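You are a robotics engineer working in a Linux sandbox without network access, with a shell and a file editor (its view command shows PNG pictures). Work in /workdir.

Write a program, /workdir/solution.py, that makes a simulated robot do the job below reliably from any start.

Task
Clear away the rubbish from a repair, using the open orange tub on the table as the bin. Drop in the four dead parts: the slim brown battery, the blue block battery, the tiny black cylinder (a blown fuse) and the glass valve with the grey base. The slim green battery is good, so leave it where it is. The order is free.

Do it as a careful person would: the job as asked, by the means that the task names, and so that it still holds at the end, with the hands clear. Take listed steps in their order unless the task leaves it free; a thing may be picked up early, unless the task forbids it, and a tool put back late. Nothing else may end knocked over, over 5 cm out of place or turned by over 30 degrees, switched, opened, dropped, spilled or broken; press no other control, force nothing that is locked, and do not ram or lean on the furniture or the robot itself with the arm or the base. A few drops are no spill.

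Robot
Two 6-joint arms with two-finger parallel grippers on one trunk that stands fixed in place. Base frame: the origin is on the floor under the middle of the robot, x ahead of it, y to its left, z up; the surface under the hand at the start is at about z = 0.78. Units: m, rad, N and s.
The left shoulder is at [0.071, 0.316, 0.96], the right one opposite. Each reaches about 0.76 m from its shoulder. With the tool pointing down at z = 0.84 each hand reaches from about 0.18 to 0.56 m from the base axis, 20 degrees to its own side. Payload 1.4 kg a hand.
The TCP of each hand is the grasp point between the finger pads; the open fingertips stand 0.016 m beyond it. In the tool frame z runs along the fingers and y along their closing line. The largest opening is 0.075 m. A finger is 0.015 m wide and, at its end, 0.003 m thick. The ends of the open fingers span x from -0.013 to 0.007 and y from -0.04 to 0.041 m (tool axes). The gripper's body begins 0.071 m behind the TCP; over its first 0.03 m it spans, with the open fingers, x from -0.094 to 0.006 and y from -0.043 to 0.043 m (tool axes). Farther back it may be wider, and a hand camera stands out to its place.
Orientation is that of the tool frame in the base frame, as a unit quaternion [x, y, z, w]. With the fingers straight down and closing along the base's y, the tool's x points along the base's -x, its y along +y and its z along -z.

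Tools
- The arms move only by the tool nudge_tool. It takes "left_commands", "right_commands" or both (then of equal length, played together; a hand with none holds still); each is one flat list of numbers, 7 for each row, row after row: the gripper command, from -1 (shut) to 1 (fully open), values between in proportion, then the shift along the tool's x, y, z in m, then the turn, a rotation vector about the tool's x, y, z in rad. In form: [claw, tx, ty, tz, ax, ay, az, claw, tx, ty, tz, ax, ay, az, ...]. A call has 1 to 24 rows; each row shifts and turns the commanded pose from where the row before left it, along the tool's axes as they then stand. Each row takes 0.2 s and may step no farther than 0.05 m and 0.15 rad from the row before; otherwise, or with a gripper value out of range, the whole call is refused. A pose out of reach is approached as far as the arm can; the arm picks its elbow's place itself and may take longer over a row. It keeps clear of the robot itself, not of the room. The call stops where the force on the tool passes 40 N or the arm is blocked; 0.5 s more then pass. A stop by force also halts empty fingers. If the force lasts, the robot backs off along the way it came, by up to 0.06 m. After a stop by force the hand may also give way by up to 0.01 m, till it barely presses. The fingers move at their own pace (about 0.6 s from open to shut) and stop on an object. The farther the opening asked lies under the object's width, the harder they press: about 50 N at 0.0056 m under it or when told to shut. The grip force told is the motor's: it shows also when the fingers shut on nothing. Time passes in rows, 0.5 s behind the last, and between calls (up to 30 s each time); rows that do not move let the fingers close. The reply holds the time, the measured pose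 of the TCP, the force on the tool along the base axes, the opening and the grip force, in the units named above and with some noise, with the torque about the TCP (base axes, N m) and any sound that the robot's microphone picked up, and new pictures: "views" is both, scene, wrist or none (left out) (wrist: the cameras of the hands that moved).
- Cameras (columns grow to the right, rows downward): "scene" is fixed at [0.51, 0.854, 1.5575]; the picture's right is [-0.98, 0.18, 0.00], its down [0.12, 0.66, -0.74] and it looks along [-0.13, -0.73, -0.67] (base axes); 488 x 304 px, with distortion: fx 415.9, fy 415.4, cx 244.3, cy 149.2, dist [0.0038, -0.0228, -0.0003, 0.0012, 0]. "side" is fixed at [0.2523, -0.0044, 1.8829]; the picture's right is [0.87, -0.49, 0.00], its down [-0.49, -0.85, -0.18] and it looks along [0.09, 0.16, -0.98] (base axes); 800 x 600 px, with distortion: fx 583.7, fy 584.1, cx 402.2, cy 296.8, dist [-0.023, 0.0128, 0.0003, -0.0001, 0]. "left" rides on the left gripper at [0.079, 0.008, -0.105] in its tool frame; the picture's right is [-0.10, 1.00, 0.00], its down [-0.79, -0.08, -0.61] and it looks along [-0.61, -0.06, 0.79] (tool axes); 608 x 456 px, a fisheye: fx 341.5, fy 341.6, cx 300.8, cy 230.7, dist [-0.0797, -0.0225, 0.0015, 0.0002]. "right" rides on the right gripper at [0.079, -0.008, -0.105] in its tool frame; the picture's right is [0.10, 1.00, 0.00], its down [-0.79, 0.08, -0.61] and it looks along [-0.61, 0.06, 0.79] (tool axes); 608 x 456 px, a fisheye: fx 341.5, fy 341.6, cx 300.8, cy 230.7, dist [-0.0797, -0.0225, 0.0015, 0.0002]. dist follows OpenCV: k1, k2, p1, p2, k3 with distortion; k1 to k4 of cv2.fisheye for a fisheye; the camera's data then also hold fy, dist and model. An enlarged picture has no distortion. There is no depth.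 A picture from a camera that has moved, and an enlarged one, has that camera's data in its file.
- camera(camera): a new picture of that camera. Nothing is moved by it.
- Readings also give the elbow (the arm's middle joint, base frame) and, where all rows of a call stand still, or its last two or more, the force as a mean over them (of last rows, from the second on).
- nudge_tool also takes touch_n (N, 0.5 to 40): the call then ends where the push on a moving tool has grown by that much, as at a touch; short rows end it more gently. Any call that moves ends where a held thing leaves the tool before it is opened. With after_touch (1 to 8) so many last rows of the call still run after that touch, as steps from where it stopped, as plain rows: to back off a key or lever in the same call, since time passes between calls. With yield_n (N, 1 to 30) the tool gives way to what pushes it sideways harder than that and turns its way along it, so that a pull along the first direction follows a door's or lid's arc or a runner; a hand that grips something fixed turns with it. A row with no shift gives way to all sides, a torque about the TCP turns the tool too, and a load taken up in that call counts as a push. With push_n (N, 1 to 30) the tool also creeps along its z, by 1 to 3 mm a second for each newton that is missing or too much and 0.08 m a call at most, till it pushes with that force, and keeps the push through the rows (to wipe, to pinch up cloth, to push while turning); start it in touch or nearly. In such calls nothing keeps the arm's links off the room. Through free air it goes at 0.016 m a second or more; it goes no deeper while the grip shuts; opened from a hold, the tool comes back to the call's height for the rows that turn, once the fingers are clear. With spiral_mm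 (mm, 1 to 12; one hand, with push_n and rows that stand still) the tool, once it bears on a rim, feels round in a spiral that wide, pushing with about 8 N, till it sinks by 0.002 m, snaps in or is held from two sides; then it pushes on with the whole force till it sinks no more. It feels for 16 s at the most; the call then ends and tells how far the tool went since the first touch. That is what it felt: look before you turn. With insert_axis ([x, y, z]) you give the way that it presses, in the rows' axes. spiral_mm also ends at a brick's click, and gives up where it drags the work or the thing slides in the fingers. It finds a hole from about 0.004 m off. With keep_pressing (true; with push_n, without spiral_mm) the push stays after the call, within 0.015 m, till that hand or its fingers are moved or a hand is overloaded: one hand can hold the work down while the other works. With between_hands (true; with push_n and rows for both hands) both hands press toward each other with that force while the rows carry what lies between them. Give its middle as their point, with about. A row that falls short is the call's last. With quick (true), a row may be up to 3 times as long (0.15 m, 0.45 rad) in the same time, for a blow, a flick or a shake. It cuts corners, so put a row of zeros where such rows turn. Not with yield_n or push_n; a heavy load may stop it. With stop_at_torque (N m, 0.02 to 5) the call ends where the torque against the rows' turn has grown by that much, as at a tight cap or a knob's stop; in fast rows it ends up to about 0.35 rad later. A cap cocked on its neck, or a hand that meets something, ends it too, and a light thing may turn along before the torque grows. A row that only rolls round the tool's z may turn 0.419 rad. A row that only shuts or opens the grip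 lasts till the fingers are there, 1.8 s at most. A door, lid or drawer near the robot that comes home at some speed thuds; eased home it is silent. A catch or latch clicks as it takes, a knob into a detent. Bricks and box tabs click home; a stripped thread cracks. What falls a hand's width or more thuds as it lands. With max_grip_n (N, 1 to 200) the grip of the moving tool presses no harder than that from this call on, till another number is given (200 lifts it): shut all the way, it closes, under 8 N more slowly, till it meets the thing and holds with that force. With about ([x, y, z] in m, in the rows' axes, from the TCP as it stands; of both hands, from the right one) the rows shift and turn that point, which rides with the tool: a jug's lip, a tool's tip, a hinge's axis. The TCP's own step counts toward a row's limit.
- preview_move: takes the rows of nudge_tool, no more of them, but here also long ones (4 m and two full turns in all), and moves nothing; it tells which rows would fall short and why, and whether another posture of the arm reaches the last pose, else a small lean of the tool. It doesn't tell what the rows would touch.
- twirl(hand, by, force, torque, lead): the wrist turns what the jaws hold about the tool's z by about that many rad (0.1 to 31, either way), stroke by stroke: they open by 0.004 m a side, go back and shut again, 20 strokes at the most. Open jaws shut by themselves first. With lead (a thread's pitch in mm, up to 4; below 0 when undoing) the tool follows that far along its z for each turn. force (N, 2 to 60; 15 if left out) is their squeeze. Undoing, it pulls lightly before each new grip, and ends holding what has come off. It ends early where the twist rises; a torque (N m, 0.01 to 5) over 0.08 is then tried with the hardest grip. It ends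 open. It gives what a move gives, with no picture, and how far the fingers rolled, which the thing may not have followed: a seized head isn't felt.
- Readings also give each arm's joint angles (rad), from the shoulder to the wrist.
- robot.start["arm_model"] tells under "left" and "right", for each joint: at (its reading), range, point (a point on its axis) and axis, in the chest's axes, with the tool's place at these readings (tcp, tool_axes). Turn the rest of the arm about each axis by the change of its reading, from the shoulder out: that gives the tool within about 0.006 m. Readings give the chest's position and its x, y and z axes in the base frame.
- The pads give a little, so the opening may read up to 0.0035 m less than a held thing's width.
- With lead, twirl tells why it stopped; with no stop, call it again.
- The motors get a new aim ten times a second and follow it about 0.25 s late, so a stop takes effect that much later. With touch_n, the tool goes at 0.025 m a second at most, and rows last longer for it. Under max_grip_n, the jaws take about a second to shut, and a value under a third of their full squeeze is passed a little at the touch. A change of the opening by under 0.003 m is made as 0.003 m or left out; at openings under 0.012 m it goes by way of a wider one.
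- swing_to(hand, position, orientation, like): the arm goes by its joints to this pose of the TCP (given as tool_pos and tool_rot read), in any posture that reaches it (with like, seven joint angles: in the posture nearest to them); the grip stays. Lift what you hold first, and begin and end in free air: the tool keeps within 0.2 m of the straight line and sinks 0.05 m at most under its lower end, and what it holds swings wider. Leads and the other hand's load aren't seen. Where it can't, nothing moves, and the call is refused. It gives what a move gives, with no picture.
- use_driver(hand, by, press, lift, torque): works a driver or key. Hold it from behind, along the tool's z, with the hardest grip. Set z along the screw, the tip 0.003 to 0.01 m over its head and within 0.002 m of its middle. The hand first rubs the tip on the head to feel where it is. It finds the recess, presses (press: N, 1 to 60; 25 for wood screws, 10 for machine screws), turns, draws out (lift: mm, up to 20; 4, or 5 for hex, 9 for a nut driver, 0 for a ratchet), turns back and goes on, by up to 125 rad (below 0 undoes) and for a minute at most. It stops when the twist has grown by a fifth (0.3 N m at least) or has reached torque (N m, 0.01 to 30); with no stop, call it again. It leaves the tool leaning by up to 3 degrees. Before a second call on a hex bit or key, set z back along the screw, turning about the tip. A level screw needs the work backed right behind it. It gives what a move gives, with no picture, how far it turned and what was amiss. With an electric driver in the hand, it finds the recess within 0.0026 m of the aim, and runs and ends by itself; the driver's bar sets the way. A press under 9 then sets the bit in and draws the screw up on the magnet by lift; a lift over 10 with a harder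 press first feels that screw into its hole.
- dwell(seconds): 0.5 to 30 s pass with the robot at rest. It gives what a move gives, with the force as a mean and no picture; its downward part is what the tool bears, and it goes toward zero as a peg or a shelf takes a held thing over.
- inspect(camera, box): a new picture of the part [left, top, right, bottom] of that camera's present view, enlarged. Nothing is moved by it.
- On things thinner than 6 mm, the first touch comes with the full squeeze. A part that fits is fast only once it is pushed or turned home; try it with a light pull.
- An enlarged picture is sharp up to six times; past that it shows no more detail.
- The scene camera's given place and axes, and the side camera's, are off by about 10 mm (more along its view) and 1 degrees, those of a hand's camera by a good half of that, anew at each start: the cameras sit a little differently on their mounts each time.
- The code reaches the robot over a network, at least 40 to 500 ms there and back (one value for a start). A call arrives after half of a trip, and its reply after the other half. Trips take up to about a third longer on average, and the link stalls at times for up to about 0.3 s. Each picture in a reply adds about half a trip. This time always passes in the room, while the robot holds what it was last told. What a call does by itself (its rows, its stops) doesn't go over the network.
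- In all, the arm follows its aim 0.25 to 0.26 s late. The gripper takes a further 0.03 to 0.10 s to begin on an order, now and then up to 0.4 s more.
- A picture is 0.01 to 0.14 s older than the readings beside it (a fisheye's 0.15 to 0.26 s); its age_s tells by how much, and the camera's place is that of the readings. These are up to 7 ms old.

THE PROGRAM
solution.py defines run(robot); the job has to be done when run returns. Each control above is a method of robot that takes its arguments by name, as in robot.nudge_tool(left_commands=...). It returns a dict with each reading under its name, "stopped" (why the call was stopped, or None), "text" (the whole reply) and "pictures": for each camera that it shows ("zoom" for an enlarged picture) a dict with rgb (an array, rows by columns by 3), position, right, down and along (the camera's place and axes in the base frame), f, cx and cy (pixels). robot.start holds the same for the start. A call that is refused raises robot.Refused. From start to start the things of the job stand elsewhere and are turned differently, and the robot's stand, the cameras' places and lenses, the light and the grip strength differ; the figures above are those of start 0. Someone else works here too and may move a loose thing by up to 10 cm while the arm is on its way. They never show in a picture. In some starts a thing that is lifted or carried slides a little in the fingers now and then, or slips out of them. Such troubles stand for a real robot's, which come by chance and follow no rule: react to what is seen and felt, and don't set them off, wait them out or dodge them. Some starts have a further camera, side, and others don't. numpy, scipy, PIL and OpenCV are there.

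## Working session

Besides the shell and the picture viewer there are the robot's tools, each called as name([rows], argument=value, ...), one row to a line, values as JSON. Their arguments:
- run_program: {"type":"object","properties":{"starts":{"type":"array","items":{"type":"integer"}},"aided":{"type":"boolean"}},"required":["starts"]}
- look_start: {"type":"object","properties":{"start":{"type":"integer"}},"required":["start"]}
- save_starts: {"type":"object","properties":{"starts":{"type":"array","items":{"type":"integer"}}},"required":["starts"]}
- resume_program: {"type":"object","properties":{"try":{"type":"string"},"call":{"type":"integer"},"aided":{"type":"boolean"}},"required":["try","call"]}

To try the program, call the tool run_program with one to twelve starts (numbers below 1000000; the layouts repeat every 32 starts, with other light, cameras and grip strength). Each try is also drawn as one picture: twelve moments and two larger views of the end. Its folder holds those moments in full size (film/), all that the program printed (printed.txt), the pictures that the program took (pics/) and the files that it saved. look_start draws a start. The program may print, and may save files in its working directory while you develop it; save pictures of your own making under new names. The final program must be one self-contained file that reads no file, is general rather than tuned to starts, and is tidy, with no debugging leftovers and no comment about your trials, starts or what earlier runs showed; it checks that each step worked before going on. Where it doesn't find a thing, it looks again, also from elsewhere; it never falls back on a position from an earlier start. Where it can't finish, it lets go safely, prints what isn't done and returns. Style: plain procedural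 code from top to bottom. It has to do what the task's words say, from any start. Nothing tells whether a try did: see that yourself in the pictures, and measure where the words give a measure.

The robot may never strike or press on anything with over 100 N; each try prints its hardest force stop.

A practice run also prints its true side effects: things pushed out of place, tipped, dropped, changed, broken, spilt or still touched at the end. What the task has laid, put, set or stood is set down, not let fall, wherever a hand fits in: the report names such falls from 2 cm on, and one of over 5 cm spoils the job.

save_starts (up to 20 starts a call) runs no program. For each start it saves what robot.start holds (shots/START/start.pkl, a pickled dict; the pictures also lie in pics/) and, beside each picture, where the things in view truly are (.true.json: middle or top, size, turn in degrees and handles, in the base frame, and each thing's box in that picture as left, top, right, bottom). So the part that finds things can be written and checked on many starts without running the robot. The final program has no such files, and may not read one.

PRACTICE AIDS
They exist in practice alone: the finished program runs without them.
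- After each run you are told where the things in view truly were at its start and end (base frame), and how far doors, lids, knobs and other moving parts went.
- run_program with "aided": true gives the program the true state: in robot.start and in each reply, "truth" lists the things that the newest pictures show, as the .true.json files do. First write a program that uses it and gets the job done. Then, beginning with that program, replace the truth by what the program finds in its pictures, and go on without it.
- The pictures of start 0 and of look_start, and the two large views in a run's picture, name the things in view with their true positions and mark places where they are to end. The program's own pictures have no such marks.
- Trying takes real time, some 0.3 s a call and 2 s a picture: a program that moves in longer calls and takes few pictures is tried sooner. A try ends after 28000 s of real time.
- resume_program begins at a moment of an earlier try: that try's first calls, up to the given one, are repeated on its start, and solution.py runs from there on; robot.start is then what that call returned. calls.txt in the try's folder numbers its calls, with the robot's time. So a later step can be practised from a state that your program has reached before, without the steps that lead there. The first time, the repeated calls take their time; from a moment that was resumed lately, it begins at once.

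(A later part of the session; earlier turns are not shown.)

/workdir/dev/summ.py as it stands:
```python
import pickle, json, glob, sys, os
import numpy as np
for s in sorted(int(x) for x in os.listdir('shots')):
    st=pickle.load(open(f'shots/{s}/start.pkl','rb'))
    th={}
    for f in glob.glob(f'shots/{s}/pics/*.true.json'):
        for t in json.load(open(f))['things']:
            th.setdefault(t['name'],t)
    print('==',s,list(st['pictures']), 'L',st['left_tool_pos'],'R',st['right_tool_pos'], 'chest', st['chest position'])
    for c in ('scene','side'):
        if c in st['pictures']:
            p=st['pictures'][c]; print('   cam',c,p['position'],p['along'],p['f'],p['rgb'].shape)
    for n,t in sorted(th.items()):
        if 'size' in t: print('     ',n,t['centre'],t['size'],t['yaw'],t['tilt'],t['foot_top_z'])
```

run_program(starts=[0], aided=true)

```text
start 0: the program ran to its end; ended at 20 s after 23 calls; force stops 0; side effects: none; picture: runs/004_start0/film.png
truly, at the start (base frame, m): leaked alkaline cell middle [0.499, 0.4, 0.805], turned 179.0 degrees; dead battery tub middle [0.574, 0.245, 0.815], turned -93.0 degrees; fuse carrier middle [0.362, 0.193, 0.793], turned 118.0 degrees; amplifier valve middle [0.428, -0.074, 0.822], turned -158.0 degrees; 9V battery middle [0.432, 0.139, 0.788], turned 92.0 degrees; mixer mic mute button middle [0.37, -0.479, 0.843], slid to -0.0 (shut 0.0, open 0.002); mixer mic pan knob middle [0.417, -0.485, 0.849], turned to 135.0 degrees (shut 0.0, open 270.0); mixer mic low knob middle [0.469, -0.485, 0.849], turned to 135.0 degrees (shut 0.0, open 270.0); mixer mic high knob middle [0.521, -0.485, 0.849], turned to 135.0 degrees (shut 0.0, open 270.0); mixer mic fader middle [0.26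, -0.485, 0.847], slid to 0.0 (shut 0.0, open 0.075); mixer synth mute button middle [0.37, -0.531, 0.843], slid to -0.0 (shut 0.0, open 0.002); mixer synth pan knob middle [0.417, -0.537, 0.849], turned to 135.0 degrees (shut 0.0, open 270.0); tuner middle [0.45, 0.55, 0.79], turned -90.0 degrees; tuner power switch middle [0.449, 0.516, 0.812], turned to -24.0 degrees (shut -24.0, open 24.0); mixer synth low knob middle [0.469, -0.537, 0.849], turned to 135.0 degrees (shut 0.0, open 270.0); mixer mic gain knob middle [0.573, -0.485, 0.849], turned to 135.0 degrees (shut 0.0, open 270.0)
truly, at the end (base frame, m): leaked alkaline cell middle [0.499, 0.4, 0.805], turned 179.0 degrees; dead battery tub middle [0.574, 0.245, 0.815], turned -93.0 degrees; fuse carrier middle [0.362, 0.193, 0.793], turned 118.0 degrees; amplifier valve middle [0.428, -0.074, 0.822], turned -158.0 degrees; 9V battery middle [0.432, 0.139, 0.788], turned 92.0 degrees; tuner middle [0.45, 0.55, 0.79], turned -90.0 degrees; tuner power switch middle [0.449, 0.516, 0.812], turned to -24.0 degrees (shut -24.0, open 24.0); mixer mic mute button middle [0.37, -0.479, 0.843], slid to -0.0 (shut 0.0, open 0.002); polishing cloth middle [0.553, 0.798, 0.783], its own corners [[0.467, 0.873, 0.783], [0.479, 0.716, 0.786], [0.635, 0.725, 0.786], [0.624, 0.882, 0.783]], 100% lying open; mixer mic pan knob middle [0.417, -0.485, 0.849], turned to 135.0 degrees (shut 0.0, open 270.0); mixer mic low knob middle [0.469, -0.485, 0.849], turned to 135.0 degrees (shut 0.0, open 270.0); mixer mic high knob middle [0.521, -0.485, 0.849], turned to 135.0 degrees (shut 0.0, open 270.0); cork neck rest middle [0.65, 0.65, 0.792], turned -180.0 degrees; mixer mic gain knob middle [0.573, -0.485, 0.849], turned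 to 135.0 degrees (shut 0.0, open 270.0); mixer synth mute button middle [0.37, -0.531, 0.843], slid to -0.0 (shut 0.0, open 0.002); mixer synth pan knob middle [0.417, -0.537, 0.849], turned to 135.0 degrees (shut 0.0, open 270.0)
truly, parts that move: mixer mic mute button slides from 0 (shut) to 2 (open) mm: -0 at the start, -0 to -0 on the way, -0 at the end; mixer mic pan knob turns from 0 (shut) to 270 (open) degrees: 135 at the start, 135 to 135 on the way, 135 at the end; mixer mic low knob turns from 0 (shut) to 270 (open) degrees: 135 at the start, 135 to 135 on the way, 135 at the end; mixer mic high knob turns from 0 (shut) to 270 (open) degrees: 135 at the start, 135 to 135 on the way, 135 at the end; mixer mic fader slides from 0 (shut) to 75 (open) mm: 0 at the start, 0 to 0 on the way, 0 at the end; mixer synth mute button slides from 0 (shut) to 2 (open) mm: -0 at the start, -0 to -0 on the way, -0 at the end; mixer synth pan knob turns from 0 (shut) to 270 (open) degrees: 135 at the start, 135 to 135 on the way, 135 at the end; tuner power switch turns from -24 (shut) to 24 (open) degrees: -24 at the start, -24 to -24 on the way, -24 at the end
], 'moves': 'turns', 'axis': [0.0, 0.0, -1.0], 'pivot': [0.469, -0.485, 0.84], 'now': 135.0, 'shut_open': [0.0, 270.0]}, {'name': 'mixer mic high knob', 'centre': [0.521, -0.485, 0.849], 'handles': [[0.521, -0.485, 0.853]], 'moves': 'turns', 'axis': [0.0, 0.0, -1.0], 'pivot': [0.521, -0.485, 0.84], 'now': 135.0, 'shut_open': [0.0, 270.0]}, {'name': 'cork neck rest', 'centre': [0.65, 0.65, 0.792], 'size': [0.05, 0.09, 0.024], 'yaw': -180.0, 'tilt': 0, 'foot_top_z': [0.78, 0.803]}, {'name': 'mixer mic gain knob', 'centre': [0.573, -0.485, 0.849], 'handles': [[0.573, -0.485, 0.853]], 'moves': 'turns', 'axis': [0.0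, 0.0, -1.0], 'pivot': [0.573, -0.485, 0.84], 'now': 135.0, 'shut_open': [0.0, 270.0]}, {'name': 'mixer synth mute button', 'centre': [0.37, -0.531, 0.843], 'handles': [[0.37, -0.531, 0.846]], 'moves': 'slides', 'axis': [0.0, 0.0, -1.0], 'now': -0.0, 'shut_open': [0.0, 0.002]}, {'name': 'mixer synth pan knob', 'centre': [0.417, -0.537, 0.849], 'handles': [[0.417, -0.537, 0.853]], 'moves': 'turns', 'axis': [0.0, 0.0, -1.0], 'pivot': [0.417, -0.537, 0.84], 'now': 135.0, 'shut_open': [0.0, 270.0]}], 'pictures': {}}
taken
2.81 times; it has an f, cx and cy of its own
{'position': array([ 0.316 , -0.13  ,  1.0918]), 'right': array([-0.1025,  0.9947,  0.0029]), 'down': array([0.7835, 0.079 , 0.6163]), 'along': array([ 0.6129,  0.0654, -0.7875]), 'f': 961.1, 'cx': 306.4, 'cy': 384.3, 'age_s': 0.216, 'rgb': (608, 608, 3)}
3.27 times; it has an f, cx and cy of its own
{'position': array([0.51  , 0.854 , 1.5575]), 'right': array([-0.9832,  0.1826,  0.    ]), 'down': array([ 0.1231,  0.6628, -0.7386]), 'along': array([-0.1349, -0.7261, -0.6742]), 'f': 1361.7, 'cx': 379.4, 'cy': 489.0, 'age_s': 0.037, 'rgb': (308, 488, 3)}
3.27 times; it has an f, cx and cy of its own
{'position': array([ 0.2523, -0.0044,  1.8829]), 'right': array([ 0.8692, -0.4945,  0.    ]), 'down': array([-0.4864, -0.8549, -0.1802]), 'along': array([ 0.0891,  0.1566, -0.9836]), 'f': 1908.4, 'cx': -100.4, 'cy': -76.0, 'age_s': 0.038, 'rgb': (602, 800, 3)}
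grip0 15.5 None R [0.3957, -0.1213, 0.9866] [-0.002, 1.0, 0.002, 0.003] [-4.3, -2.2, -1.6] 0.038 0.0 ['right']
grip-0.5 16.7 None R [0.3957, -0.1213, 0.9866] [-0.002, 1.0, 0.002, 0.003] [-3.5, -2.3, -1.6] 0.0191 0.1 ['right']
grip-1 17.7 None R [0.3957, -0.1213, 0.9866] [-0.002, 1.0, 0.002, 0.003] [-4.3, -1.6, -1.9] 0.0 39.5 ['right']
grip1 19.8 None R [0.396, -0.1217, 0.9873] [-0.001, 1.0, 0.003, 0.003] [-0.4, 0.2, 0.6] 0.0749 0.0 ['right']
```

```bash
cd /workdir; ls runs/004_start0 runs/004_start0/pics | head -80; cut -c1-330 runs/004_start0/printed.txt; cat runs/004_start0/calls.txt | cut -c1-150
```

```text
runs/004_start0:
calls.txt
film
film.png
log.pkl
pics
printed.txt
solution.py

runs/004_start0/pics:
000_left.json
000_left.png
000_right.json
000_right.png
000_scene.json
000_scene.png
000_side.json
000_side.png
016_right.json
016_right.png
018_scene.json
018_scene.png
019_zoom.json
019_zoom.png
020_zoom.json
020_zoom.png
021_zoom.json
021_zoom.png
022_right.json
022_right.png
023_right.json
023_right.png
024_right.json
024_right.png
025_right.json
025_right.png
start 0.0 None R [0.3975, -0.3031, 0.8843] [0.0, 1.0, -0.004, 0.001] [0.2, -1.2, 0.7] 0.0749 0.0 ['scene', 'right', 'left', 'side']
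['Refused', 'start']
still 1.0 None R [0.3975, -0.3033, 0.8843] [0.0, 1.0, -0.004, 0.001] [0.0, 0.2, 0.4] 0.0749 0.1 []
t: 1.0
left_tool_pos: [0.2284, 0.6108, 0.8826]
left_tool_rot: [0.0, 1.0, 0.002, -0.004]
left_wrist_force: [0.3, -0.1, 0.5]
left_mean force: [-0.11, -0.07, -0.17]
left_moment: [-0.02, -0.01, 0.0]
left_grip_width: 0.0749
left_grasp_force: 0.1
left_joint angles: [-0.967, 0.456, 0.0, 1.656, 1.031, 1.581, -0.967]
left_elbow: [0.1369, 0.4122, 1.1969]
right_tool_pos: [0.3975, -0.3033, 0.8843]
right_tool_rot: [0.0, 1.0, -0.004, 0.001]
right_wrist_force: [0.0, 0.2, 0.4]
right_mean force: [0.09, 0.28, 0.16]
right_moment: [-0.03, -0.01, 0.04]
right_grip_width: 0.0749
right_grasp_force: 0.1
right_joint angles: [-0.005, 0.468, 0.0, 1.628, 1.044, 1.578, -0.005]
right_elbow: [0.1988, -0.3009, 1.196]
right joints allow a turn about the tool's z of: [2.094, -2.094]
chest position: [-0.0001, -0.0, 0.96]
chest axes: [[1.0, 0.0, 0.0], [0.0, 1.0, 0.0], [0.0, 0.0, 1.0]]
dict_keys(['stopped', 'text', 't', 'left_tool_pos', 'left_tool_rot', 'left_wrist_force', 'left_mean force', 'left_moment', 'left_grip_width', 'left_grasp_force', 'left_joint angles', 'left_elbow', 'right_tool_pos', 'right_tool_rot', 'right_wrist_force', 'right_mean force', 'right_moment', 'right_grip_width', 'right_grasp_force',
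still 2.0 None R [0.3975, -0.3033, 0.8843] [0.0, 1.0, -0.004, 0.001] [-0.6, -0.2, -0.7] 0.0749 0.1 []
up10 3.4 None R [0.3955, -0.3032, 0.9797] [0.0, 1.0, -0.003, -0.008] [-2.2, -1.0, -3.5] 0.0749 0.2 []
still 4.4 None R [0.3956, -0.3032, 0.9799] [0.0, 1.0, -0.003, -0.007] [0.4, 0.5, -1.4] 0.0749 0.1 []
dwell 5.9 None R [0.3956, -0.3032, 0.98] [0.0, 1.0, -0.003, -0.007] [0.5, 0.0, -1.6] 0.0749 0.1 []
y2mm 6.7 None R [0.396, -0.3022, 0.9802] [-0.001, 1.0, -0.004, -0.006] [4.8, -1.6, 0.6] 0.0749 0.1 []
y2mm 7.5 None R [0.3959, -0.3012, 0.9804] [-0.001, 1.0, -0.004, -0.006] [0.1, -1.1, -1.8] 0.0749 0.1 []
y2mm 8.3 None R [0.396, -0.2988, 0.9802] [-0.001, 1.0, -0.004, -0.006] [1.0, -1.7, -0.8] 0.0749 0.0 []
y2mm 9.1 None R [0.396, -0.2965, 0.9802] [-0.001, 1.0, -0.004, -0.006] [1.3, -0.6, -0.4] 0.0749 0.0 []
y-2mm 9.8 None R [0.3961, -0.2977, 0.9803] [0.0, 1.0, -0.004, -0.006] [2.1, 0.9, 0.1] 0.0749 0.0 []
y-2mm 10.6 None R [0.3961, -0.2984, 0.9804] [0.001, 1.0, -0.003, -0.006] [-4.0, 0.3, -3.1] 0.0749 0.0 []
y-2mm 11.4 None R [0.3965, -0.2986, 0.9808] [0.001, 1.0, -0.003, -0.005] [-1.7, -0.2, -2.2] 0.0749 0.0 []
y-2mm 12.2 None R [0.3969, -0.2999, 0.9812] [0.001, 1.0, -0.003, -0.003] [-3.6, 0.9, -1.9] 0.0749 0.1 []
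y18 13.9 None R [0.3955, -0.1215, 0.9866] [-0.002, 1.0, 0.002, 0.002] [-6.2, -3.9, -3.0] 0.0749 0.0 ['right']
t: 13.9
left_tool_pos: [0.2284, 0.6108, 0.8826]
left_tool_rot: [0.0, 1.0, 0.002, -0.004]
left_wrist_force: [0.3, 0.6, -0.3]
left_moment: [0.0, -0.03, 0.02]
left_grip_width: 0.0749
left_grasp_force: 0.1
left_joint angles: [-0.967, 0.456, 0.0, 1.656, 1.031, 1.581, -0.967]
left_elbow: [0.1369, 0.4122, 1.1969]
right_tool_pos: [0.3955, -0.1215, 0.9866]
right_tool_rot: [-0.002, 1.0, 0.002, 0.002]
right_wrist_force: [-6.2, -3.9, -3.0]
right_moment: [0.1, -0.01, 0.07]
right_grip_width: 0.0749
right_grasp_force: 0.0
right_joint angles: [0.44, 0.609, 0.0, 0.998, 1.527, 1.569, 0.436]
right_elbow: [0.2149, -0.2271, 1.1771]
right joints allow a turn about the tool's z of: [1.571, 0.0]
chest position: [-0.0001, -0.0, 0.96]
chest axes: [[1.0, 0.0, 0.0], [0.0, 1.0, 0.0], [0.0, 0.0, 1.0]]
[{'name': 'leaked alkaline cell', 'centre': [0.499, 0.4, 0.805], 'size': [0.014, 0.014, 0.05], 'yaw': 179.0, 'tilt': 0, 'foot_top_z': [0.78, 0.83]}, {'name': 'dead battery tub', 'centre': [0.574, 0.245, 0.815], 'size': [0.104, 0.101, 0.07], 'yaw': -93.0, 'tilt': 0, 'foot_top_z': [0.78, 0.85]}, {'name': 'fuse carrier', 'centre': 
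{'stopped': None, 'text': 'right hand would fall short: row 1 (row 1: joint 4 at its end (1 is at the shoulder); short by 0.398 m and 0.0 rad; no clear posture reaches the last pose from here)', 'right hand would fall short': 'row 1 (row 1: joint 4 at its end (1 is at the shoulder); short by 0.398 m and 0.0 rad; no clear posture
taken
2.81 times; it has an f, cx and cy of its own
{'position': array([ 0.316 , -0.13  ,  1.0918]), 'right': array([-0.1025,  0.9947,  0.0029]), 'down': array([0.7835, 0.079 , 0.6163]), 'along': array([ 0.6129,  0.0654, -0.7875]), 'f': 961.1, 'cx': 306.4, 'cy': 384.3, 'age_s': 0.216, 'rgb': (608, 608, 3)}
3.27 times; it has an f, cx and cy of its own
{'position': array([0.51  , 0.854 , 1.5575]), 'right': array([-0.9832,  0.1826,  0.    ]), 'down': array([ 0.1231,  0.6628, -0.7386]), 'along': array([-0.1349, -0.7261, -0.6742]), 'f': 1361.7, 'cx': 379.4, 'cy': 489.0, 'age_s': 0.037, 'rgb': (308, 488, 3)}
3.27 times; it has an f, cx and cy of its own
{'position': array([ 0.2523, -0.0044,  1.8829]), 'right': array([ 0.8692, -0.4945,  0.    ]), 'down': array([-0.4864, -0.8549, -0.1802]), 'along': array([ 0.0891,  0.1566, -0.9836]), 'f': 1908.4, 'cx': -100.4, 'cy': -76.0, 'age_s': 0.038, 'rgb': (602, 800, 3)}
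grip0 15.5 None R [0.3957, -0.1213, 0.9866] [-0.002, 1.0, 0.002, 0.003] [-4.3, -2.2, -1.6] 0.038 0.0 ['right']
grip-0.5 16.7 None R [0.3957, -0.1213, 0.9866] [-0.002, 1.0, 0.002, 0.003] [-3.5, -2.3, -1.6] 0.0191 0.1 ['right']
grip-1 17.7 None R [0.3957, -0.1213, 0.9866] [-0.002, 1.0, 0.002, 0.003] [-4.3, -1.6, -1.9] 0.0 39.5 ['right']
grip1 19.8 None R [0.396, -0.1217, 0.9873] [-0.001, 1.0, 0.003, 0.003] [-0.4, 0.2, 0.6] 0.0749 0.0 ['right']
1 1.0 s nudge_tool
2 2.0 s nudge_tool
3 3.4 s nudge_tool
4 4.4 s nudge_tool
5 5.9 s dwell
6 6.7 s nudge_tool
7 7.5 s nudge_tool
8 8.3 s nudge_tool
9 9.1 s nudge_tool
10 9.8 s nudge_tool
11 10.6 s nudge_tool
12 11.4 s nudge_tool
13 12.2 s nudge_tool
14 13.9 s nudge_tool
15 14.1 s preview_move
16 14.1 s camera
17 14.2 s inspect
18 14.3 s inspect
19 14.5 s inspect
20 15.5 s nudge_tool
21 16.7 s nudge_tool
22 17.7 s nudge_tool
23 19.8 s nudge_tool
```

```bash
cd /workdir; cat > dev/grid.py <<'E'
import sys, cv2, numpy as np
def grid(ims, cols, scale=1.0):
    ims=[cv2.resize(i,None,fx=scale,fy=scale,interpolation=cv2.INTER_AREA) if scale!=1 else i for i in ims]
    H=max(i.shape[0] for i in ims); W=max(i.shape[1] for i in ims)
    rows=(len(ims)+cols-1)//cols
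    M=np.zeros((rows*H,cols*W,3),np.uint8)
    for k,i in enumerate(ims):
        M[k//cols*H:k//cols*H+i.shape[0],k%cols*W:k%cols*W+i.shape[1]]=i
    return M
if __name__=='__main__':
    out=sys.argv[1]; cols=int(sys.argv[2]); sc=float(sys.argv[3])
    ims=[]
    for f in sys.argv[4:]:
        im=cv2.imread(f); cv2.putText(im,f.split('/')[-1][:-4],(5,18),0,0.6,(0,255,255),1); ims.append(im)
    cv2.imwrite(out,grid(ims,cols,sc))
E
P=runs/004_start0/pics; python3 dev/grid.py dev/v.png 3 0.8 $P/016_right.png $P/019_zoom.png $P/020_zoom.png $P/022_right.png $P/024_right.png $P/021_zoom.png
python3 - <<'E'
import pickle
log=pickle.load(open('/workdir/runs/004_start0/log.pkl','rb'))
for tag,r in log:
    if tag in('y18','zoom'):
        print(tag,list(r.keys()))
        for t in r['truth']:
            if 'size' in t: print(t)
E
grep -n "would fall" runs/004_start0/printed.txt | cut -c1-900
```

```text
y18 ['stopped', 'text', 't', 'left_tool_pos', 'left_tool_rot', 'left_wrist_force', 'left_moment', 'left_grip_width', 'left_grasp_force', 'left_joint angles', 'left_elbow', 'right_tool_pos', 'right_tool_rot', 'right_wrist_force', 'right_moment', 'right_grip_width', 'right_grasp_force', 'right_joint angles', 'right_elbow', "right joints allow a turn about the tool's z of", 'chest position', 'chest axes', 'truth', 'pictures']
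{'name': 'leaked alkaline cell', 'centre': [0.499, 0.4, 0.805], 'size': [0.014, 0.014, 0.05], 'yaw': 179.0, 'tilt': 0, 'foot_top_z': [0.78, 0.83]}
{'name': 'dead battery tub', 'centre': [0.574, 0.245, 0.815], 'size': [0.104, 0.101, 0.07], 'yaw': -93.0, 'tilt': 0, 'foot_top_z': [0.78, 0.85]}
{'name': 'fuse carrier', 'centre': [0.362, 0.193, 0.793], 'size': [0.016, 0.016, 0.026], 'yaw': 118.0, 'tilt': 0, 'foot_top_z': [0.78, 0.806]}
{'name': 'amplifier valve', 'centre': [0.428, -0.074, 0.822], 'size': [0.031, 0.031, 0.084], 'yaw': -158.0, 'tilt': 0, 'foot_top_z': [0.78, 0.864]}
{'name': '9V battery', 'centre': [0.432, 0.139, 0.788], 'size': [0.026, 0.048, 0.017], 'yaw': 92.0, 'tilt': 0, 'foot_top_z': [0.78, 0.797]}
{'name': 'tuner', 'centre': [0.45, 0.55, 0.79], 'size': [0.1, 0.065, 0.02], 'yaw': -90.0, 'tilt': 0, 'foot_top_z': [0.78, 0.8]}
{'name': 'cork neck rest', 'centre': [0.65, 0.65, 0.792], 'size': [0.05, 0.09, 0.024], 'yaw': -180.0, 'tilt': 0, 'foot_top_z': [0.78, 0.803]}
zoom ['stopped', 'text', '2.81 times; it has an f, cx and cy of its own', 'truth', 'pictures']
{'name': 'leaked alkaline cell', 'centre': [0.499, 0.4, 0.805], 'size': [0.014, 0.014, 0.05], 'yaw': 179.0, 'tilt': 0, 'foot_top_z': [0.78, 0.83]}
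{'name': 'dead battery tub', 'centre': [0.574, 0.245, 0.815], 'size': [0.104, 0.101, 0.07], 'yaw': -93.0, 'tilt': 0, 'foot_top_z': [0.78, 0.85]}
{'name': 'fuse carrier', 'centre': [0.362, 0.193, 0.793], 'size': [0.016, 0.016, 0.026], 'yaw': 118.0, 'tilt': 0, 'foot_top_z': [0.78, 0.806]}
{'name': 'amplifier valve', 'centre': [0.428, -0.074, 0.822], 'size': [0.031, 0.031, 0.084], 'yaw': -158.0, 'tilt': 0, 'foot_top_z': [0.78, 0.864]}
{'name': '9V battery', 'centre': [0.432, 0.139, 0.788], 'size': [0.026, 0.048, 0.017], 'yaw': 92.0, 'tilt': 0, 'foot_top_z': [0.78, 0.797]}
{'name': 'tuner', 'centre': [0.45, 0.55, 0.79], 'size': [0.1, 0.065, 0.02], 'yaw': -90.0, 'tilt': 0, 'foot_top_z': [0.78, 0.8]}
{'name': 'cork neck rest', 'centre': [0.65, 0.65, 0.792], 'size': [0.05, 0.09, 0.024], 'yaw': -180.0, 'tilt': 0, 'foot_top_z': [0.78, 0.803]}
61:{'stopped': None, 'text': 'right hand would fall short: row 1 (row 1: joint 4 at its end (1 is at the shoulder); short by 0.398 m and 0.0 rad; no clear posture reaches the last pose from here)', 'right hand would fall short': 'row 1 (row 1: joint 4 at its end (1 is at the shoulder); short by 0.398 m and 0.0 rad; no clear posture reaches the last pose from here)', 'truth': [{'name': 'leaked alkaline cell', 'centre': [0.499, 0.4, 0.805], 'size': [0.014, 0.014, 0.05], 'yaw': 179.0, 'tilt': 0, 'foot_top_z': [0.78, 0.83]}, {'name': 'dead battery tub', 'centre': [0.574, 0.245, 0.815], 'size': [0.104, 0.101, 0.07], 'yaw': -93.0, 'tilt': 0, 'foot_top_z': [0.78, 0.85]}, {'name': 'fuse carrier', 'centre': [0.362, 0.193, 0.793], 'size': [0.016, 0.016, 0.026], 'yaw': 118.0, 'tilt': 0, 'foot_top_z': [0.78, 0.806]}, {'name': 'amplifier valve', 'centre': [0.428, -0.074, 0.822], 'size': [0.031, 0.031
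```

View /workdir/dev/v.png

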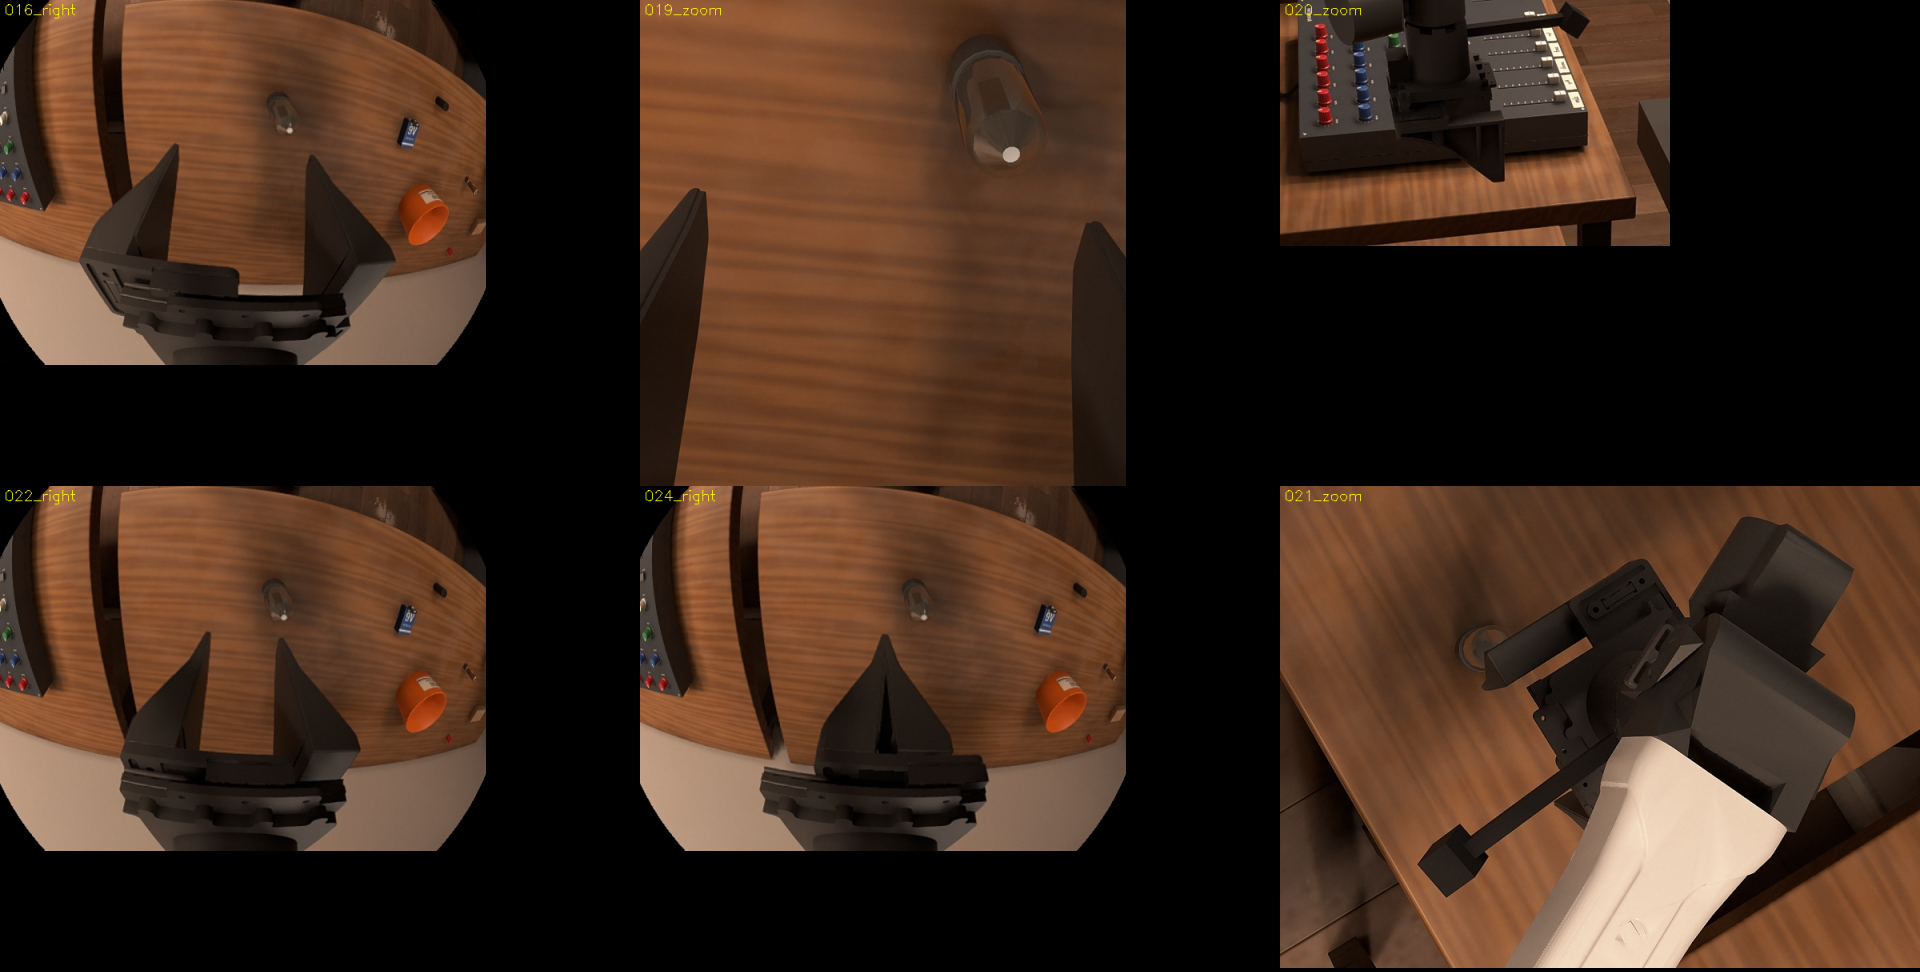

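```bash
cd /workdir; cat > dev/kin.py <<'E'
import pickle, numpy as np
from scipy.spatial.transform import Rotation as Rot
st=pickle.load(open('shots/1/start.pkl','rb'))
for h in ('left','right'):
    m=st['arm_model'][h]; P=np.array(m['point']); A=np.array(m['axis']); q=np.array(m['at']); T=np.array(m['tool_axes']); tcp=np.array(m['tcp'])
    print(h,q)
    up=P[3]-P[1]; fo=P[4]-P[3]
    print('L1',np.linalg.norm(up),'ang from vertical',np.arctan2(np.hypot(*up[:2]),up[2]),'q2',q[1])
    a2=np.arctan2(np.hypot(*fo[:2]),fo[2])
    print('L2',np.linalg.norm(fo),'ang',a2,'a2-q2-q3',a2-q[1]-q[3])
    W=P[5]+A[5]*((P[6]-P[5])@A[5])
    d=W-P[4]; print('L3',np.linalg.norm(d),'ang',np.arctan2(d[0],d[2]),'sum',q[1]+q[3]+q[4])
    print('tcp in tool',T@(tcp-W), T.T@(tcp-W), 'P1',P[0],P[1], 'axes',A[[0,5,6]])
E
python3 dev/kin.py
```

```text
left [ 0.00559  0.46548  0.       1.62682  1.04737  1.57813 -0.00559]
L1 0.263991571835163 ang from vertical 0.4655180644136958 q2 0.46548
L2 0.2522127078479592 ang 1.85203254278703 a2-q2-q3 -0.24026745721296994
L3 0.0740793546328974 ang 3.139876112801696 sum 3.1396699999999997
tcp in tool [ 4.39576049e-02 -2.45421717e-05  1.66245852e-01] [ 4.33089536e-02 -2.45421717e-05  1.66415998e-01] P1 [ 0.06    0.3    -0.0409] [0.08   0.2999 0.    ] axes [[ 0.      0.     -1.    ]
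 [ 1.     -0.0056  0.002 ]
 [-0.002  -0.0073  1.    ]]
right [-0.00559  0.46653  0.       1.62909  1.04545  1.57778 -0.00489]
L1 0.2639918369950101 ang from vertical 0.46636321933118163 q2 0.46653
L2 0.25224394938233907 ang 1.855299537684193 a2-q2-q3 -0.24032046231580684
L3 0.07401980666655836 ang 3.1404801132717606 sum 3.14107
tcp in tool [4.40648697e-02 4.28717911e-06 1.66365960e-01] [4.38984895e-02 4.28717911e-06 1.66409942e-01] P1 [ 0.06   -0.3    -0.0409] [ 0.08   -0.3001  0.    ] axes [[ 0.0e+00  0.0e+00  1.0e+00]
 [-1.0e+00  5.5e-03 -5.0e-04]
 [ 5.0e-04 -6.9e-03 -1.0e+00]]
```

```bash
cd /workdir; cat > dev/kin.py <<'E'
import pickle, numpy as np
from scipy.spatial.transform import Rotation as Rot
SIDE={'left':1,'right':-1}
LOW=np.array([-2.58,-1.535,0.035,-1.535,-1.535,-2.059]); HIGH=np.array([2.58,2.059,3.054,1.535,1.535,2.059])
WRIST=np.array([0.044,0,0.1664])
def foot(hand): return np.array([0.06,0.3*SIDE[hand],0.96])
def joints(hand,pos,R):
    w=pos-R@WRIST-foot(hand)
    swing=np.arctan2(w[1],w[0])
    M=Rot.from_euler('z',-swing).as_matrix()@R@np.diag([-1,1,-1])
    a,b,c=Rot.from_matrix(M).as_euler('YXZ')
    pitch=-a
    r=np.hypot(w[0],w[1])-0.02-0.074*np.sin(pitch); z=w[2]+0.074*np.cos(pitch)
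    cb=(r*r+z*z-0.264**2-0.2522**2)/(2*0.264*0.2522)
    if abs(cb)>1: return None
    bend=np.arccos(cb)
    q2=np.arctan2(r,z)-np.arctan2(0.2522*np.sin(bend),0.264+0.2522*cb)
    q3=bend+0.2403
    return np.array([swing,q2,q3,np.pi-pitch-q2-q3,b,c])
def tool(yaw,pitch,roll=0):
    return (Rot.from_euler('ZYZ',[yaw,-pitch,roll]).as_matrix())@np.diag([-1.,1,-1])
if __name__=='__main__':
    for s in (0,3):
        st=pickle.load(open(f'shots/{s}/start.pkl','rb'))
        for h in SIDE:
            print(st[h+'_joint angles'],joints(h,np.array(st[h+'_tool_pos']),Rot.from_quat(st[h+'_tool_rot']).as_matrix()).round(3))
    rs=np.arange(0.1,0.85,0.05)
    print('z\\r  ',' '.join('%7.2f'%r for r in rs))
    for z in (0.80,0.83,0.86,0.9,0.94,0.98,1.02,1.06,1.1,1.15,1.2):
        row=[]
        for r in rs:
            ok=[]
            for p in range(-45,91,1):
                q=joints('right',np.array([0.06+r,-0.3,z]),tool(0,np.radians(p)))
                if q is not None and (q>LOW+0.06).all() and (q<HIGH-0.06).all() and q[2]>0.5: ok.append(p)
            row.append('%3d:%-3d'%(min(ok),max(ok)) if ok else '   -   ')
        print('%.2f '%z,' '.join(row))
    import json,glob
    for s in range(32):
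        th={}
        for f in glob.glob(f'shots/{s}/pics/*.true.json'):
            for t in json.load(open(f))['things']: th[t['name']]=t
        out=[]
        for n in ('dead battery tub','9V battery','fuse carrier','leaked alkaline cell','amplifier valve'):
            c=np.array(th[n]['centre']); out.append('%.2f/%.2f'%tuple(np.hypot(*(c-foot(h))[:2]) for h in SIDE))
        print(s,out)
E
python3 dev/kin.py
```

```text
[-0.967, 0.456, 0.0, 1.656, 1.033, 1.58, -0.967] [ 0.968  0.454  1.657  1.031  0.009 -0.966]
[-0.005, 0.468, 0.0, 1.627, 1.044, 1.578, -0.005] [-0.005  0.468  1.628  1.044 -0.008  0.005]
[-0.836, 0.456, 0.0, 1.63, 1.044, 1.585, -0.833] [ 0.835  0.455  1.631  1.044  0.014 -0.831]
[0.005, 0.466, 0.0, 1.628, 1.044, 1.578, -0.005] [ 0.004  0.467  1.628  1.045 -0.008  0.004]
z\r      0.10    0.15    0.20    0.25    0.30    0.35    0.40    0.45    0.50    0.55    0.60    0.65    0.70    0.75    0.80
0.80  -45:16  -45:25  -45:34  -45:44  -35:57  -26:67  -17:71   -7:76    5:81   17:86   28:90   41:90   54:90   76:90     -   
0.83  -45:30  -45:33  -45:40  -41:48  -32:59  -23:71  -15:75   -5:79    6:83   18:88   30:90   41:90   55:90   74:90     -   
0.86  -45:36  -45:45  -45:47  -36:53  -28:62  -20:76  -12:79   -3:82    8:86   20:90   31:90   43:90   56:90   74:90     -   
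0.90  -45:40  -45:51  -36:59  -28:61  -21:68  -14:81   -7:84    1:87   11:90   23:90   34:90   45:90   58:90   75:90     -   
0.94  -33:46  -29:55  -24:67  -19:71  -14:75   -8:86   -2:90    6:90   15:90   26:90   37:90   48:90   61:90   77:90     -   
0.98   -5:50  -12:61  -12:72   -9:81   -6:83   -1:90    4:90   11:90   20:90   31:90   41:90   52:90   64:90   80:90     -   
1.02   17:50    5:67    1:77    1:90    3:90    6:90   11:90   17:90   26:90   36:90   46:90   56:90   68:90   85:90     -   
1.06   31:50   18:74   13:84   11:90   12:90   14:90   18:90   23:90   32:90   41:90   51:90   61:90   73:90   90:90     -   
1.10   41:50   30:75   23:90   20:90   20:90   22:90   25:90   30:90   38:90   47:90   56:90   66:90   78:90     -       -   
1.15     -     41:75   35:90   32:90   30:90   31:90   34:90   39:90   47:90   55:90   64:90   73:90   86:90     -       -   
1.20     -     51:75   45:90   42:90   41:90   41:90   44:90   50:90   57:90   64:90   72:90   82:90     -       -       -   
0 ['0.52/0.75', '0.41/0.58', '0.32/0.58', '0.45/0.83', '0.52/0.43']
1 ['0.47/0.47', '0.36/0.41', '0.57/0.26', '0.38/0.60', '0.52/0.31']
2 ['0.59/0.59', '0.54/0.45', '0.57/0.38', '0.54/0.65', '0.66/0.44']
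3 ['0.50/0.59', '0.46/0.68', '0.39/0.49', '0.43/0.75', '0.71/0.62']
4 ['0.54/0.48', '0.36/0.49', '0.63/0.33', '0.45/0.38', '0.68/0.51']
5 ['0.57/0.67', '0.43/0.67', '0.50/0.53', '0.45/0.85', '0.70/0.59']
6 ['0.56/0.61', '0.40/0.65', '0.49/0.42', '0.57/0.74', '0.65/0.53']
7 ['0.75/0.68', '0.53/0.64', '0.62/0.61', '0.48/0.61', '0.74/0.53']
8 ['0.61/0.67', '0.40/0.42', '0.59/0.49', '0.50/0.57', '0.58/0.43']
9 ['0.65/0.66', '0.42/0.57', '0.56/0.42', '0.55/0.58', '0.71/0.60']
10 ['0.56/0.79', '0.39/0.76', '0.39/0.50', '0.37/0.72', '0.60/0.57']
11 ['0.64/0.74', '0.41/0.56', '0.57/0.57', '0.43/0.77', '0.69/0.53']
12 ['0.62/0.57', '0.49/0.56', '0.65/0.49', '0.47/0.60', '0.72/0.53']
13 ['0.67/0.67', '0.35/0.57', '0.45/0.42', '0.43/0.52', '0.74/0.59']
14 ['0.68/0.34', '0.53/0.22', '0.60/0.23', '0.52/0.37', '0.71/0.19']
15 ['0.61/0.58', '0.55/0.46', '0.48/0.48', '0.48/0.54', '0.66/0.48']
16 ['0.62/0.76', '0.32/0.69', '0.49/0.53', '0.50/0.84', '0.50/0.61']
17 ['0.54/0.58', '0.39/0.50', '0.56/0.30', '0.38/0.68', '0.70/0.49']
18 ['0.61/0.80', '0.35/0.70', '0.40/0.60', '0.41/0.79', '0.54/0.68']
19 ['0.64/0.70', '0.36/0.53', '0.57/0.38', '0.48/0.64', '0.82/0.62']
20 ['0.67/0.70', '0.62/0.75', '0.68/0.62', '0.51/0.74', '0.79/0.70']
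21 ['0.51/0.67', '0.29/0.48', '0.32/0.51', '0.39/0.79', '0.59/0.59']
22 ['0.64/0.80', '0.41/0.70', '0.61/0.62', '0.44/0.86', '0.69/0.75']
23 ['0.59/0.56', '0.41/0.50', '0.54/0.45', '0.48/0.67', '0.70/0.48']
24 ['0.55/0.77', '0.26/0.65', '0.52/0.61', '0.35/0.79', '0.63/0.71']
25 ['0.69/0.62', '0.52/0.47', '0.61/0.41', '0.35/0.60', '0.65/0.40']
26 ['0.64/0.72', '0.48/0.57', '0.40/0.45', '0.46/0.75', '0.68/0.66']
27 ['0.67/0.72', '0.50/0.63', '0.43/0.44', '0.49/0.53', '0.78/0.59']
28 ['0.60/0.61', '0.46/0.47', '0.60/0.34', '0.43/0.58', '0.59/0.45']
29 ['0.54/0.48', '0.39/0.41', '0.57/0.31', '0.40/0.59', '0.47/0.28']
30 ['0.52/0.71', '0.37/0.73', '0.32/0.55', '0.29/0.75', '0.58/0.51']
31 ['0.56/0.55', '0.44/0.31', '0.68/0.40', '0.41/0.38', '0.76/0.49']
```

```bash
cd /workdir
cat > dev/lib0.py <<'E'
import numpy as np, pickle, time, cv2
from scipy.spatial.transform import Rotation as Rot
SIDE={'left':1,'right':-1}
LOW=np.array([-2.58,-1.535,0.45,-1.535,-1.535,-2.059]); HIGH=np.array([2.58,2.059,3.054,1.535,1.535,2.059])
WRIST=np.array([0.044,0,0.1664]); FLIP=np.diag([-1.,1,-1])
now={}; LOG=[]
def foot(hand): return np.array([0.06,0.3*SIDE[hand],0.96])
def joints(hand,pos,R):
    w=pos-R@WRIST-foot(hand)
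    swing=np.arctan2(w[1],w[0])
    M=Rot.from_euler('z',-swing).as_matrix()@R@FLIP
    a,b,c=Rot.from_matrix(M).as_euler('YXZ')
    pitch=-a
    r=np.hypot(w[0],w[1])-0.02-0.074*np.sin(pitch); z=w[2]+0.074*np.cos(pitch)
    cb=np.clip((r*r+z*z-0.264**2-0.2522**2)/(2*0.264*0.2522),-1,1)
    bend=np.arccos(cb)
    q2=np.arctan2(r,z)-np.arctan2(0.2522*np.sin(bend),0.264+0.2522*cb)
    q3=bend+0.2403
    return np.array([swing,q2,q3,np.pi-pitch-q2-q3,b,c])
def fk(hand,q):
    ang=np.array([q[1],q[1]+q[2]-0.2403,q[1]+q[2]+q[3]]); L=np.array([0.264,0.2522,0.074])
    r=0.02+L@np.sin(ang); z=L@np.cos(ang)
    R=Rot.from_euler('z',q[0]).as_matrix()@Rot.from_euler('YXZ',[ang[2]-np.pi,q[4],q[5]]).as_matrix()@FLIP
    return foot(hand)+[r*np.cos(q[0]),r*np.sin(q[0]),z]+R@WRIST,R
def ok(hand,pos,R,m=0.06):
    q=joints(hand,pos,R); return (q>LOW+m).all() and (q<HIGH-m).all()
def tool(yaw,pitch,roll=0):
    return (Rot.from_euler('ZYZ',[yaw,-pitch,roll]).as_matrix())@FLIP
def pose(hand): return np.array(now[hand+'_tool_pos']),Rot.from_quat(now[hand+'_tool_rot']).as_matrix()
def rows(path,grip):
    out=[]
    for (p0,R0),(p1,R1) in zip(path,path[1:]):
        out.append([grip,*(R0.T@(p1-p0)),*Rot.from_matrix(R0.T@R1).as_rotvec()])
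    return out
def play(robot,hand,path,grip,**kw):
    rs=rows(path,grip)
    for i in range(0,len(rs),24):
        r=robot.nudge_tool(**{hand+'_commands':[float(x) for row in rs[i:i+24] for x in row]},**kw)
        now.update(r)
        if r['stopped']: print('STOP',r['stopped']); break
    return r
def travel(robot,hand,pos,R,grip=1,step=0.04):
    q0=joints(hand,*pose(hand)); q1=joints(hand,pos,R)
    for n in range(1,200):
        path=[fk(hand,q0+(q1-q0)*t) for t in np.linspace(0,1,n+1)]
        rs=np.array(rows(path,grip))
        if np.linalg.norm(rs[:,1:4],axis=1).max()<step and np.linalg.norm(rs[:,4:],axis=1).max()<0.13: break
    return play(robot,hand,path,grip)
def glide(robot,hand,pos,R,grip=1,step=0.025,**kw):
    p0,R0=pose(hand); rv=Rot.from_matrix(R0.T@R).as_rotvec()
    n=int(max(np.linalg.norm(pos-p0)/step,np.linalg.norm(rv)/0.12))+1
    return play(robot,hand,[(p0+(pos-p0)*t,R0@Rot.from_rotvec(rv*t).as_matrix()) for t in np.linspace(0,1,n+1)],grip,**kw)
def project(c,P):
    d=np.atleast_2d(P)-c['position']; x,y,z=d@c['right'],d@c['down'],d@c['along']
    k=c.get('dist',np.zeros(5))
    if c.get('model')=='fisheye':
        r=np.hypot(x,y)+1e-12; t=np.arctan2(r,z); s=t*(1+k[0]*t**2+k[1]*t**4+k[2]*t**6+k[3]*t**8)/r
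    else:
        r2=(x*x+y*y)/z**2; s=(1+k[0]*r2+k[1]*r2**2)/z
    return np.stack([c['cx']+c['f']*x*s,c['cy']+c.get('fy',c['f'])*y*s],-1)
def keep(tag,r,**kw):
    pics={k:dict(v,rgb=cv2.imencode('.png',v['rgb'])[1]) for k,v in r['pictures'].items()}
    LOG.append(dict(tag=tag,pics=pics,truth=r.get('truth'),now={k:v for k,v in now.items() if k.startswith(('left','right','t')) and k not in('text','truth')},**kw))
    return r
def zoom(robot,cam,c,P,rad):
    u,v=project(c,P)[0]; h=max(rad*c['f']/np.linalg.norm(P-c['position']),20); H,W=c['rgb'].shape[:2]
    box=[int(max(0,u-h)),int(max(0,v-h)),int(min(W,u+h)),int(min(H,v+h))]
    if box[2]-box[0]<10 or box[3]-box[1]<10: return {'pictures':{}}
    return robot.inspect(camera=cam,box=box)
E
cat > dev/exp1.py <<'E'
def run(robot):
    now.update(robot.start)
    side=robot.start['pictures']['side']
    for h in SIDE:
        p,R=pose(h); glide(robot,h,p+[0,0,0.08],R)
    travel(robot,'left',np.array([0.2,0.6,1.05]),tool(1.1,0.4))
    h='right'
    for roll,grip in ((0,1),(0,-1),(np.pi/2,-1),(-np.pi/2,1)):
        P=np.array([0.5,-0.08,1.0]); R=tool(0.5,np.pi/2,roll)
        print(ok(h,P,R),joints(h,P,R))
        travel(robot,h,P,R,grip); glide(robot,h,P,R,grip);glide(robot,h,P,R,grip)
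        print(pose(h))
        keep('geo',zoom(robot,'side',side,P-0.07*R[:,2]-0.01*R[:,0],0.11),grip=grip)
        keep('geo_wide',zoom(robot,'side',side,P-0.15*R[:,2],0.2),grip=grip)
    P=np.array([0.4,-0.25,1.0]); R=tool(0.2,0.3)
    travel(robot,h,P,R,1)
    for g in (1,0.3,-0.3,-1):
        r=robot.nudge_tool(right_commands=[g,0,0,0,0,0,0]*2); now.update(r)
        keep('fing',robot.camera(camera=h))
        keep('fingz',robot.inspect(camera=h,box=[190,130,420,330]))
    pickle.dump(LOG,open('log.pkl','wb'))
E
cat dev/lib0.py dev/exp1.py > solution.py; python3 -c "
exec(open('dev/lib0.py').read())
P=np.array([0.5,-0.08,1.0]); R=tool(0.5,1.2,0.7); q=joints('right',P,R); print(fk('right',q)[0],abs(fk('right',q)[1]-R).max())"
```

```text
[ 0.5  -0.08  1.  ] 3.3306690738754696e-16
```

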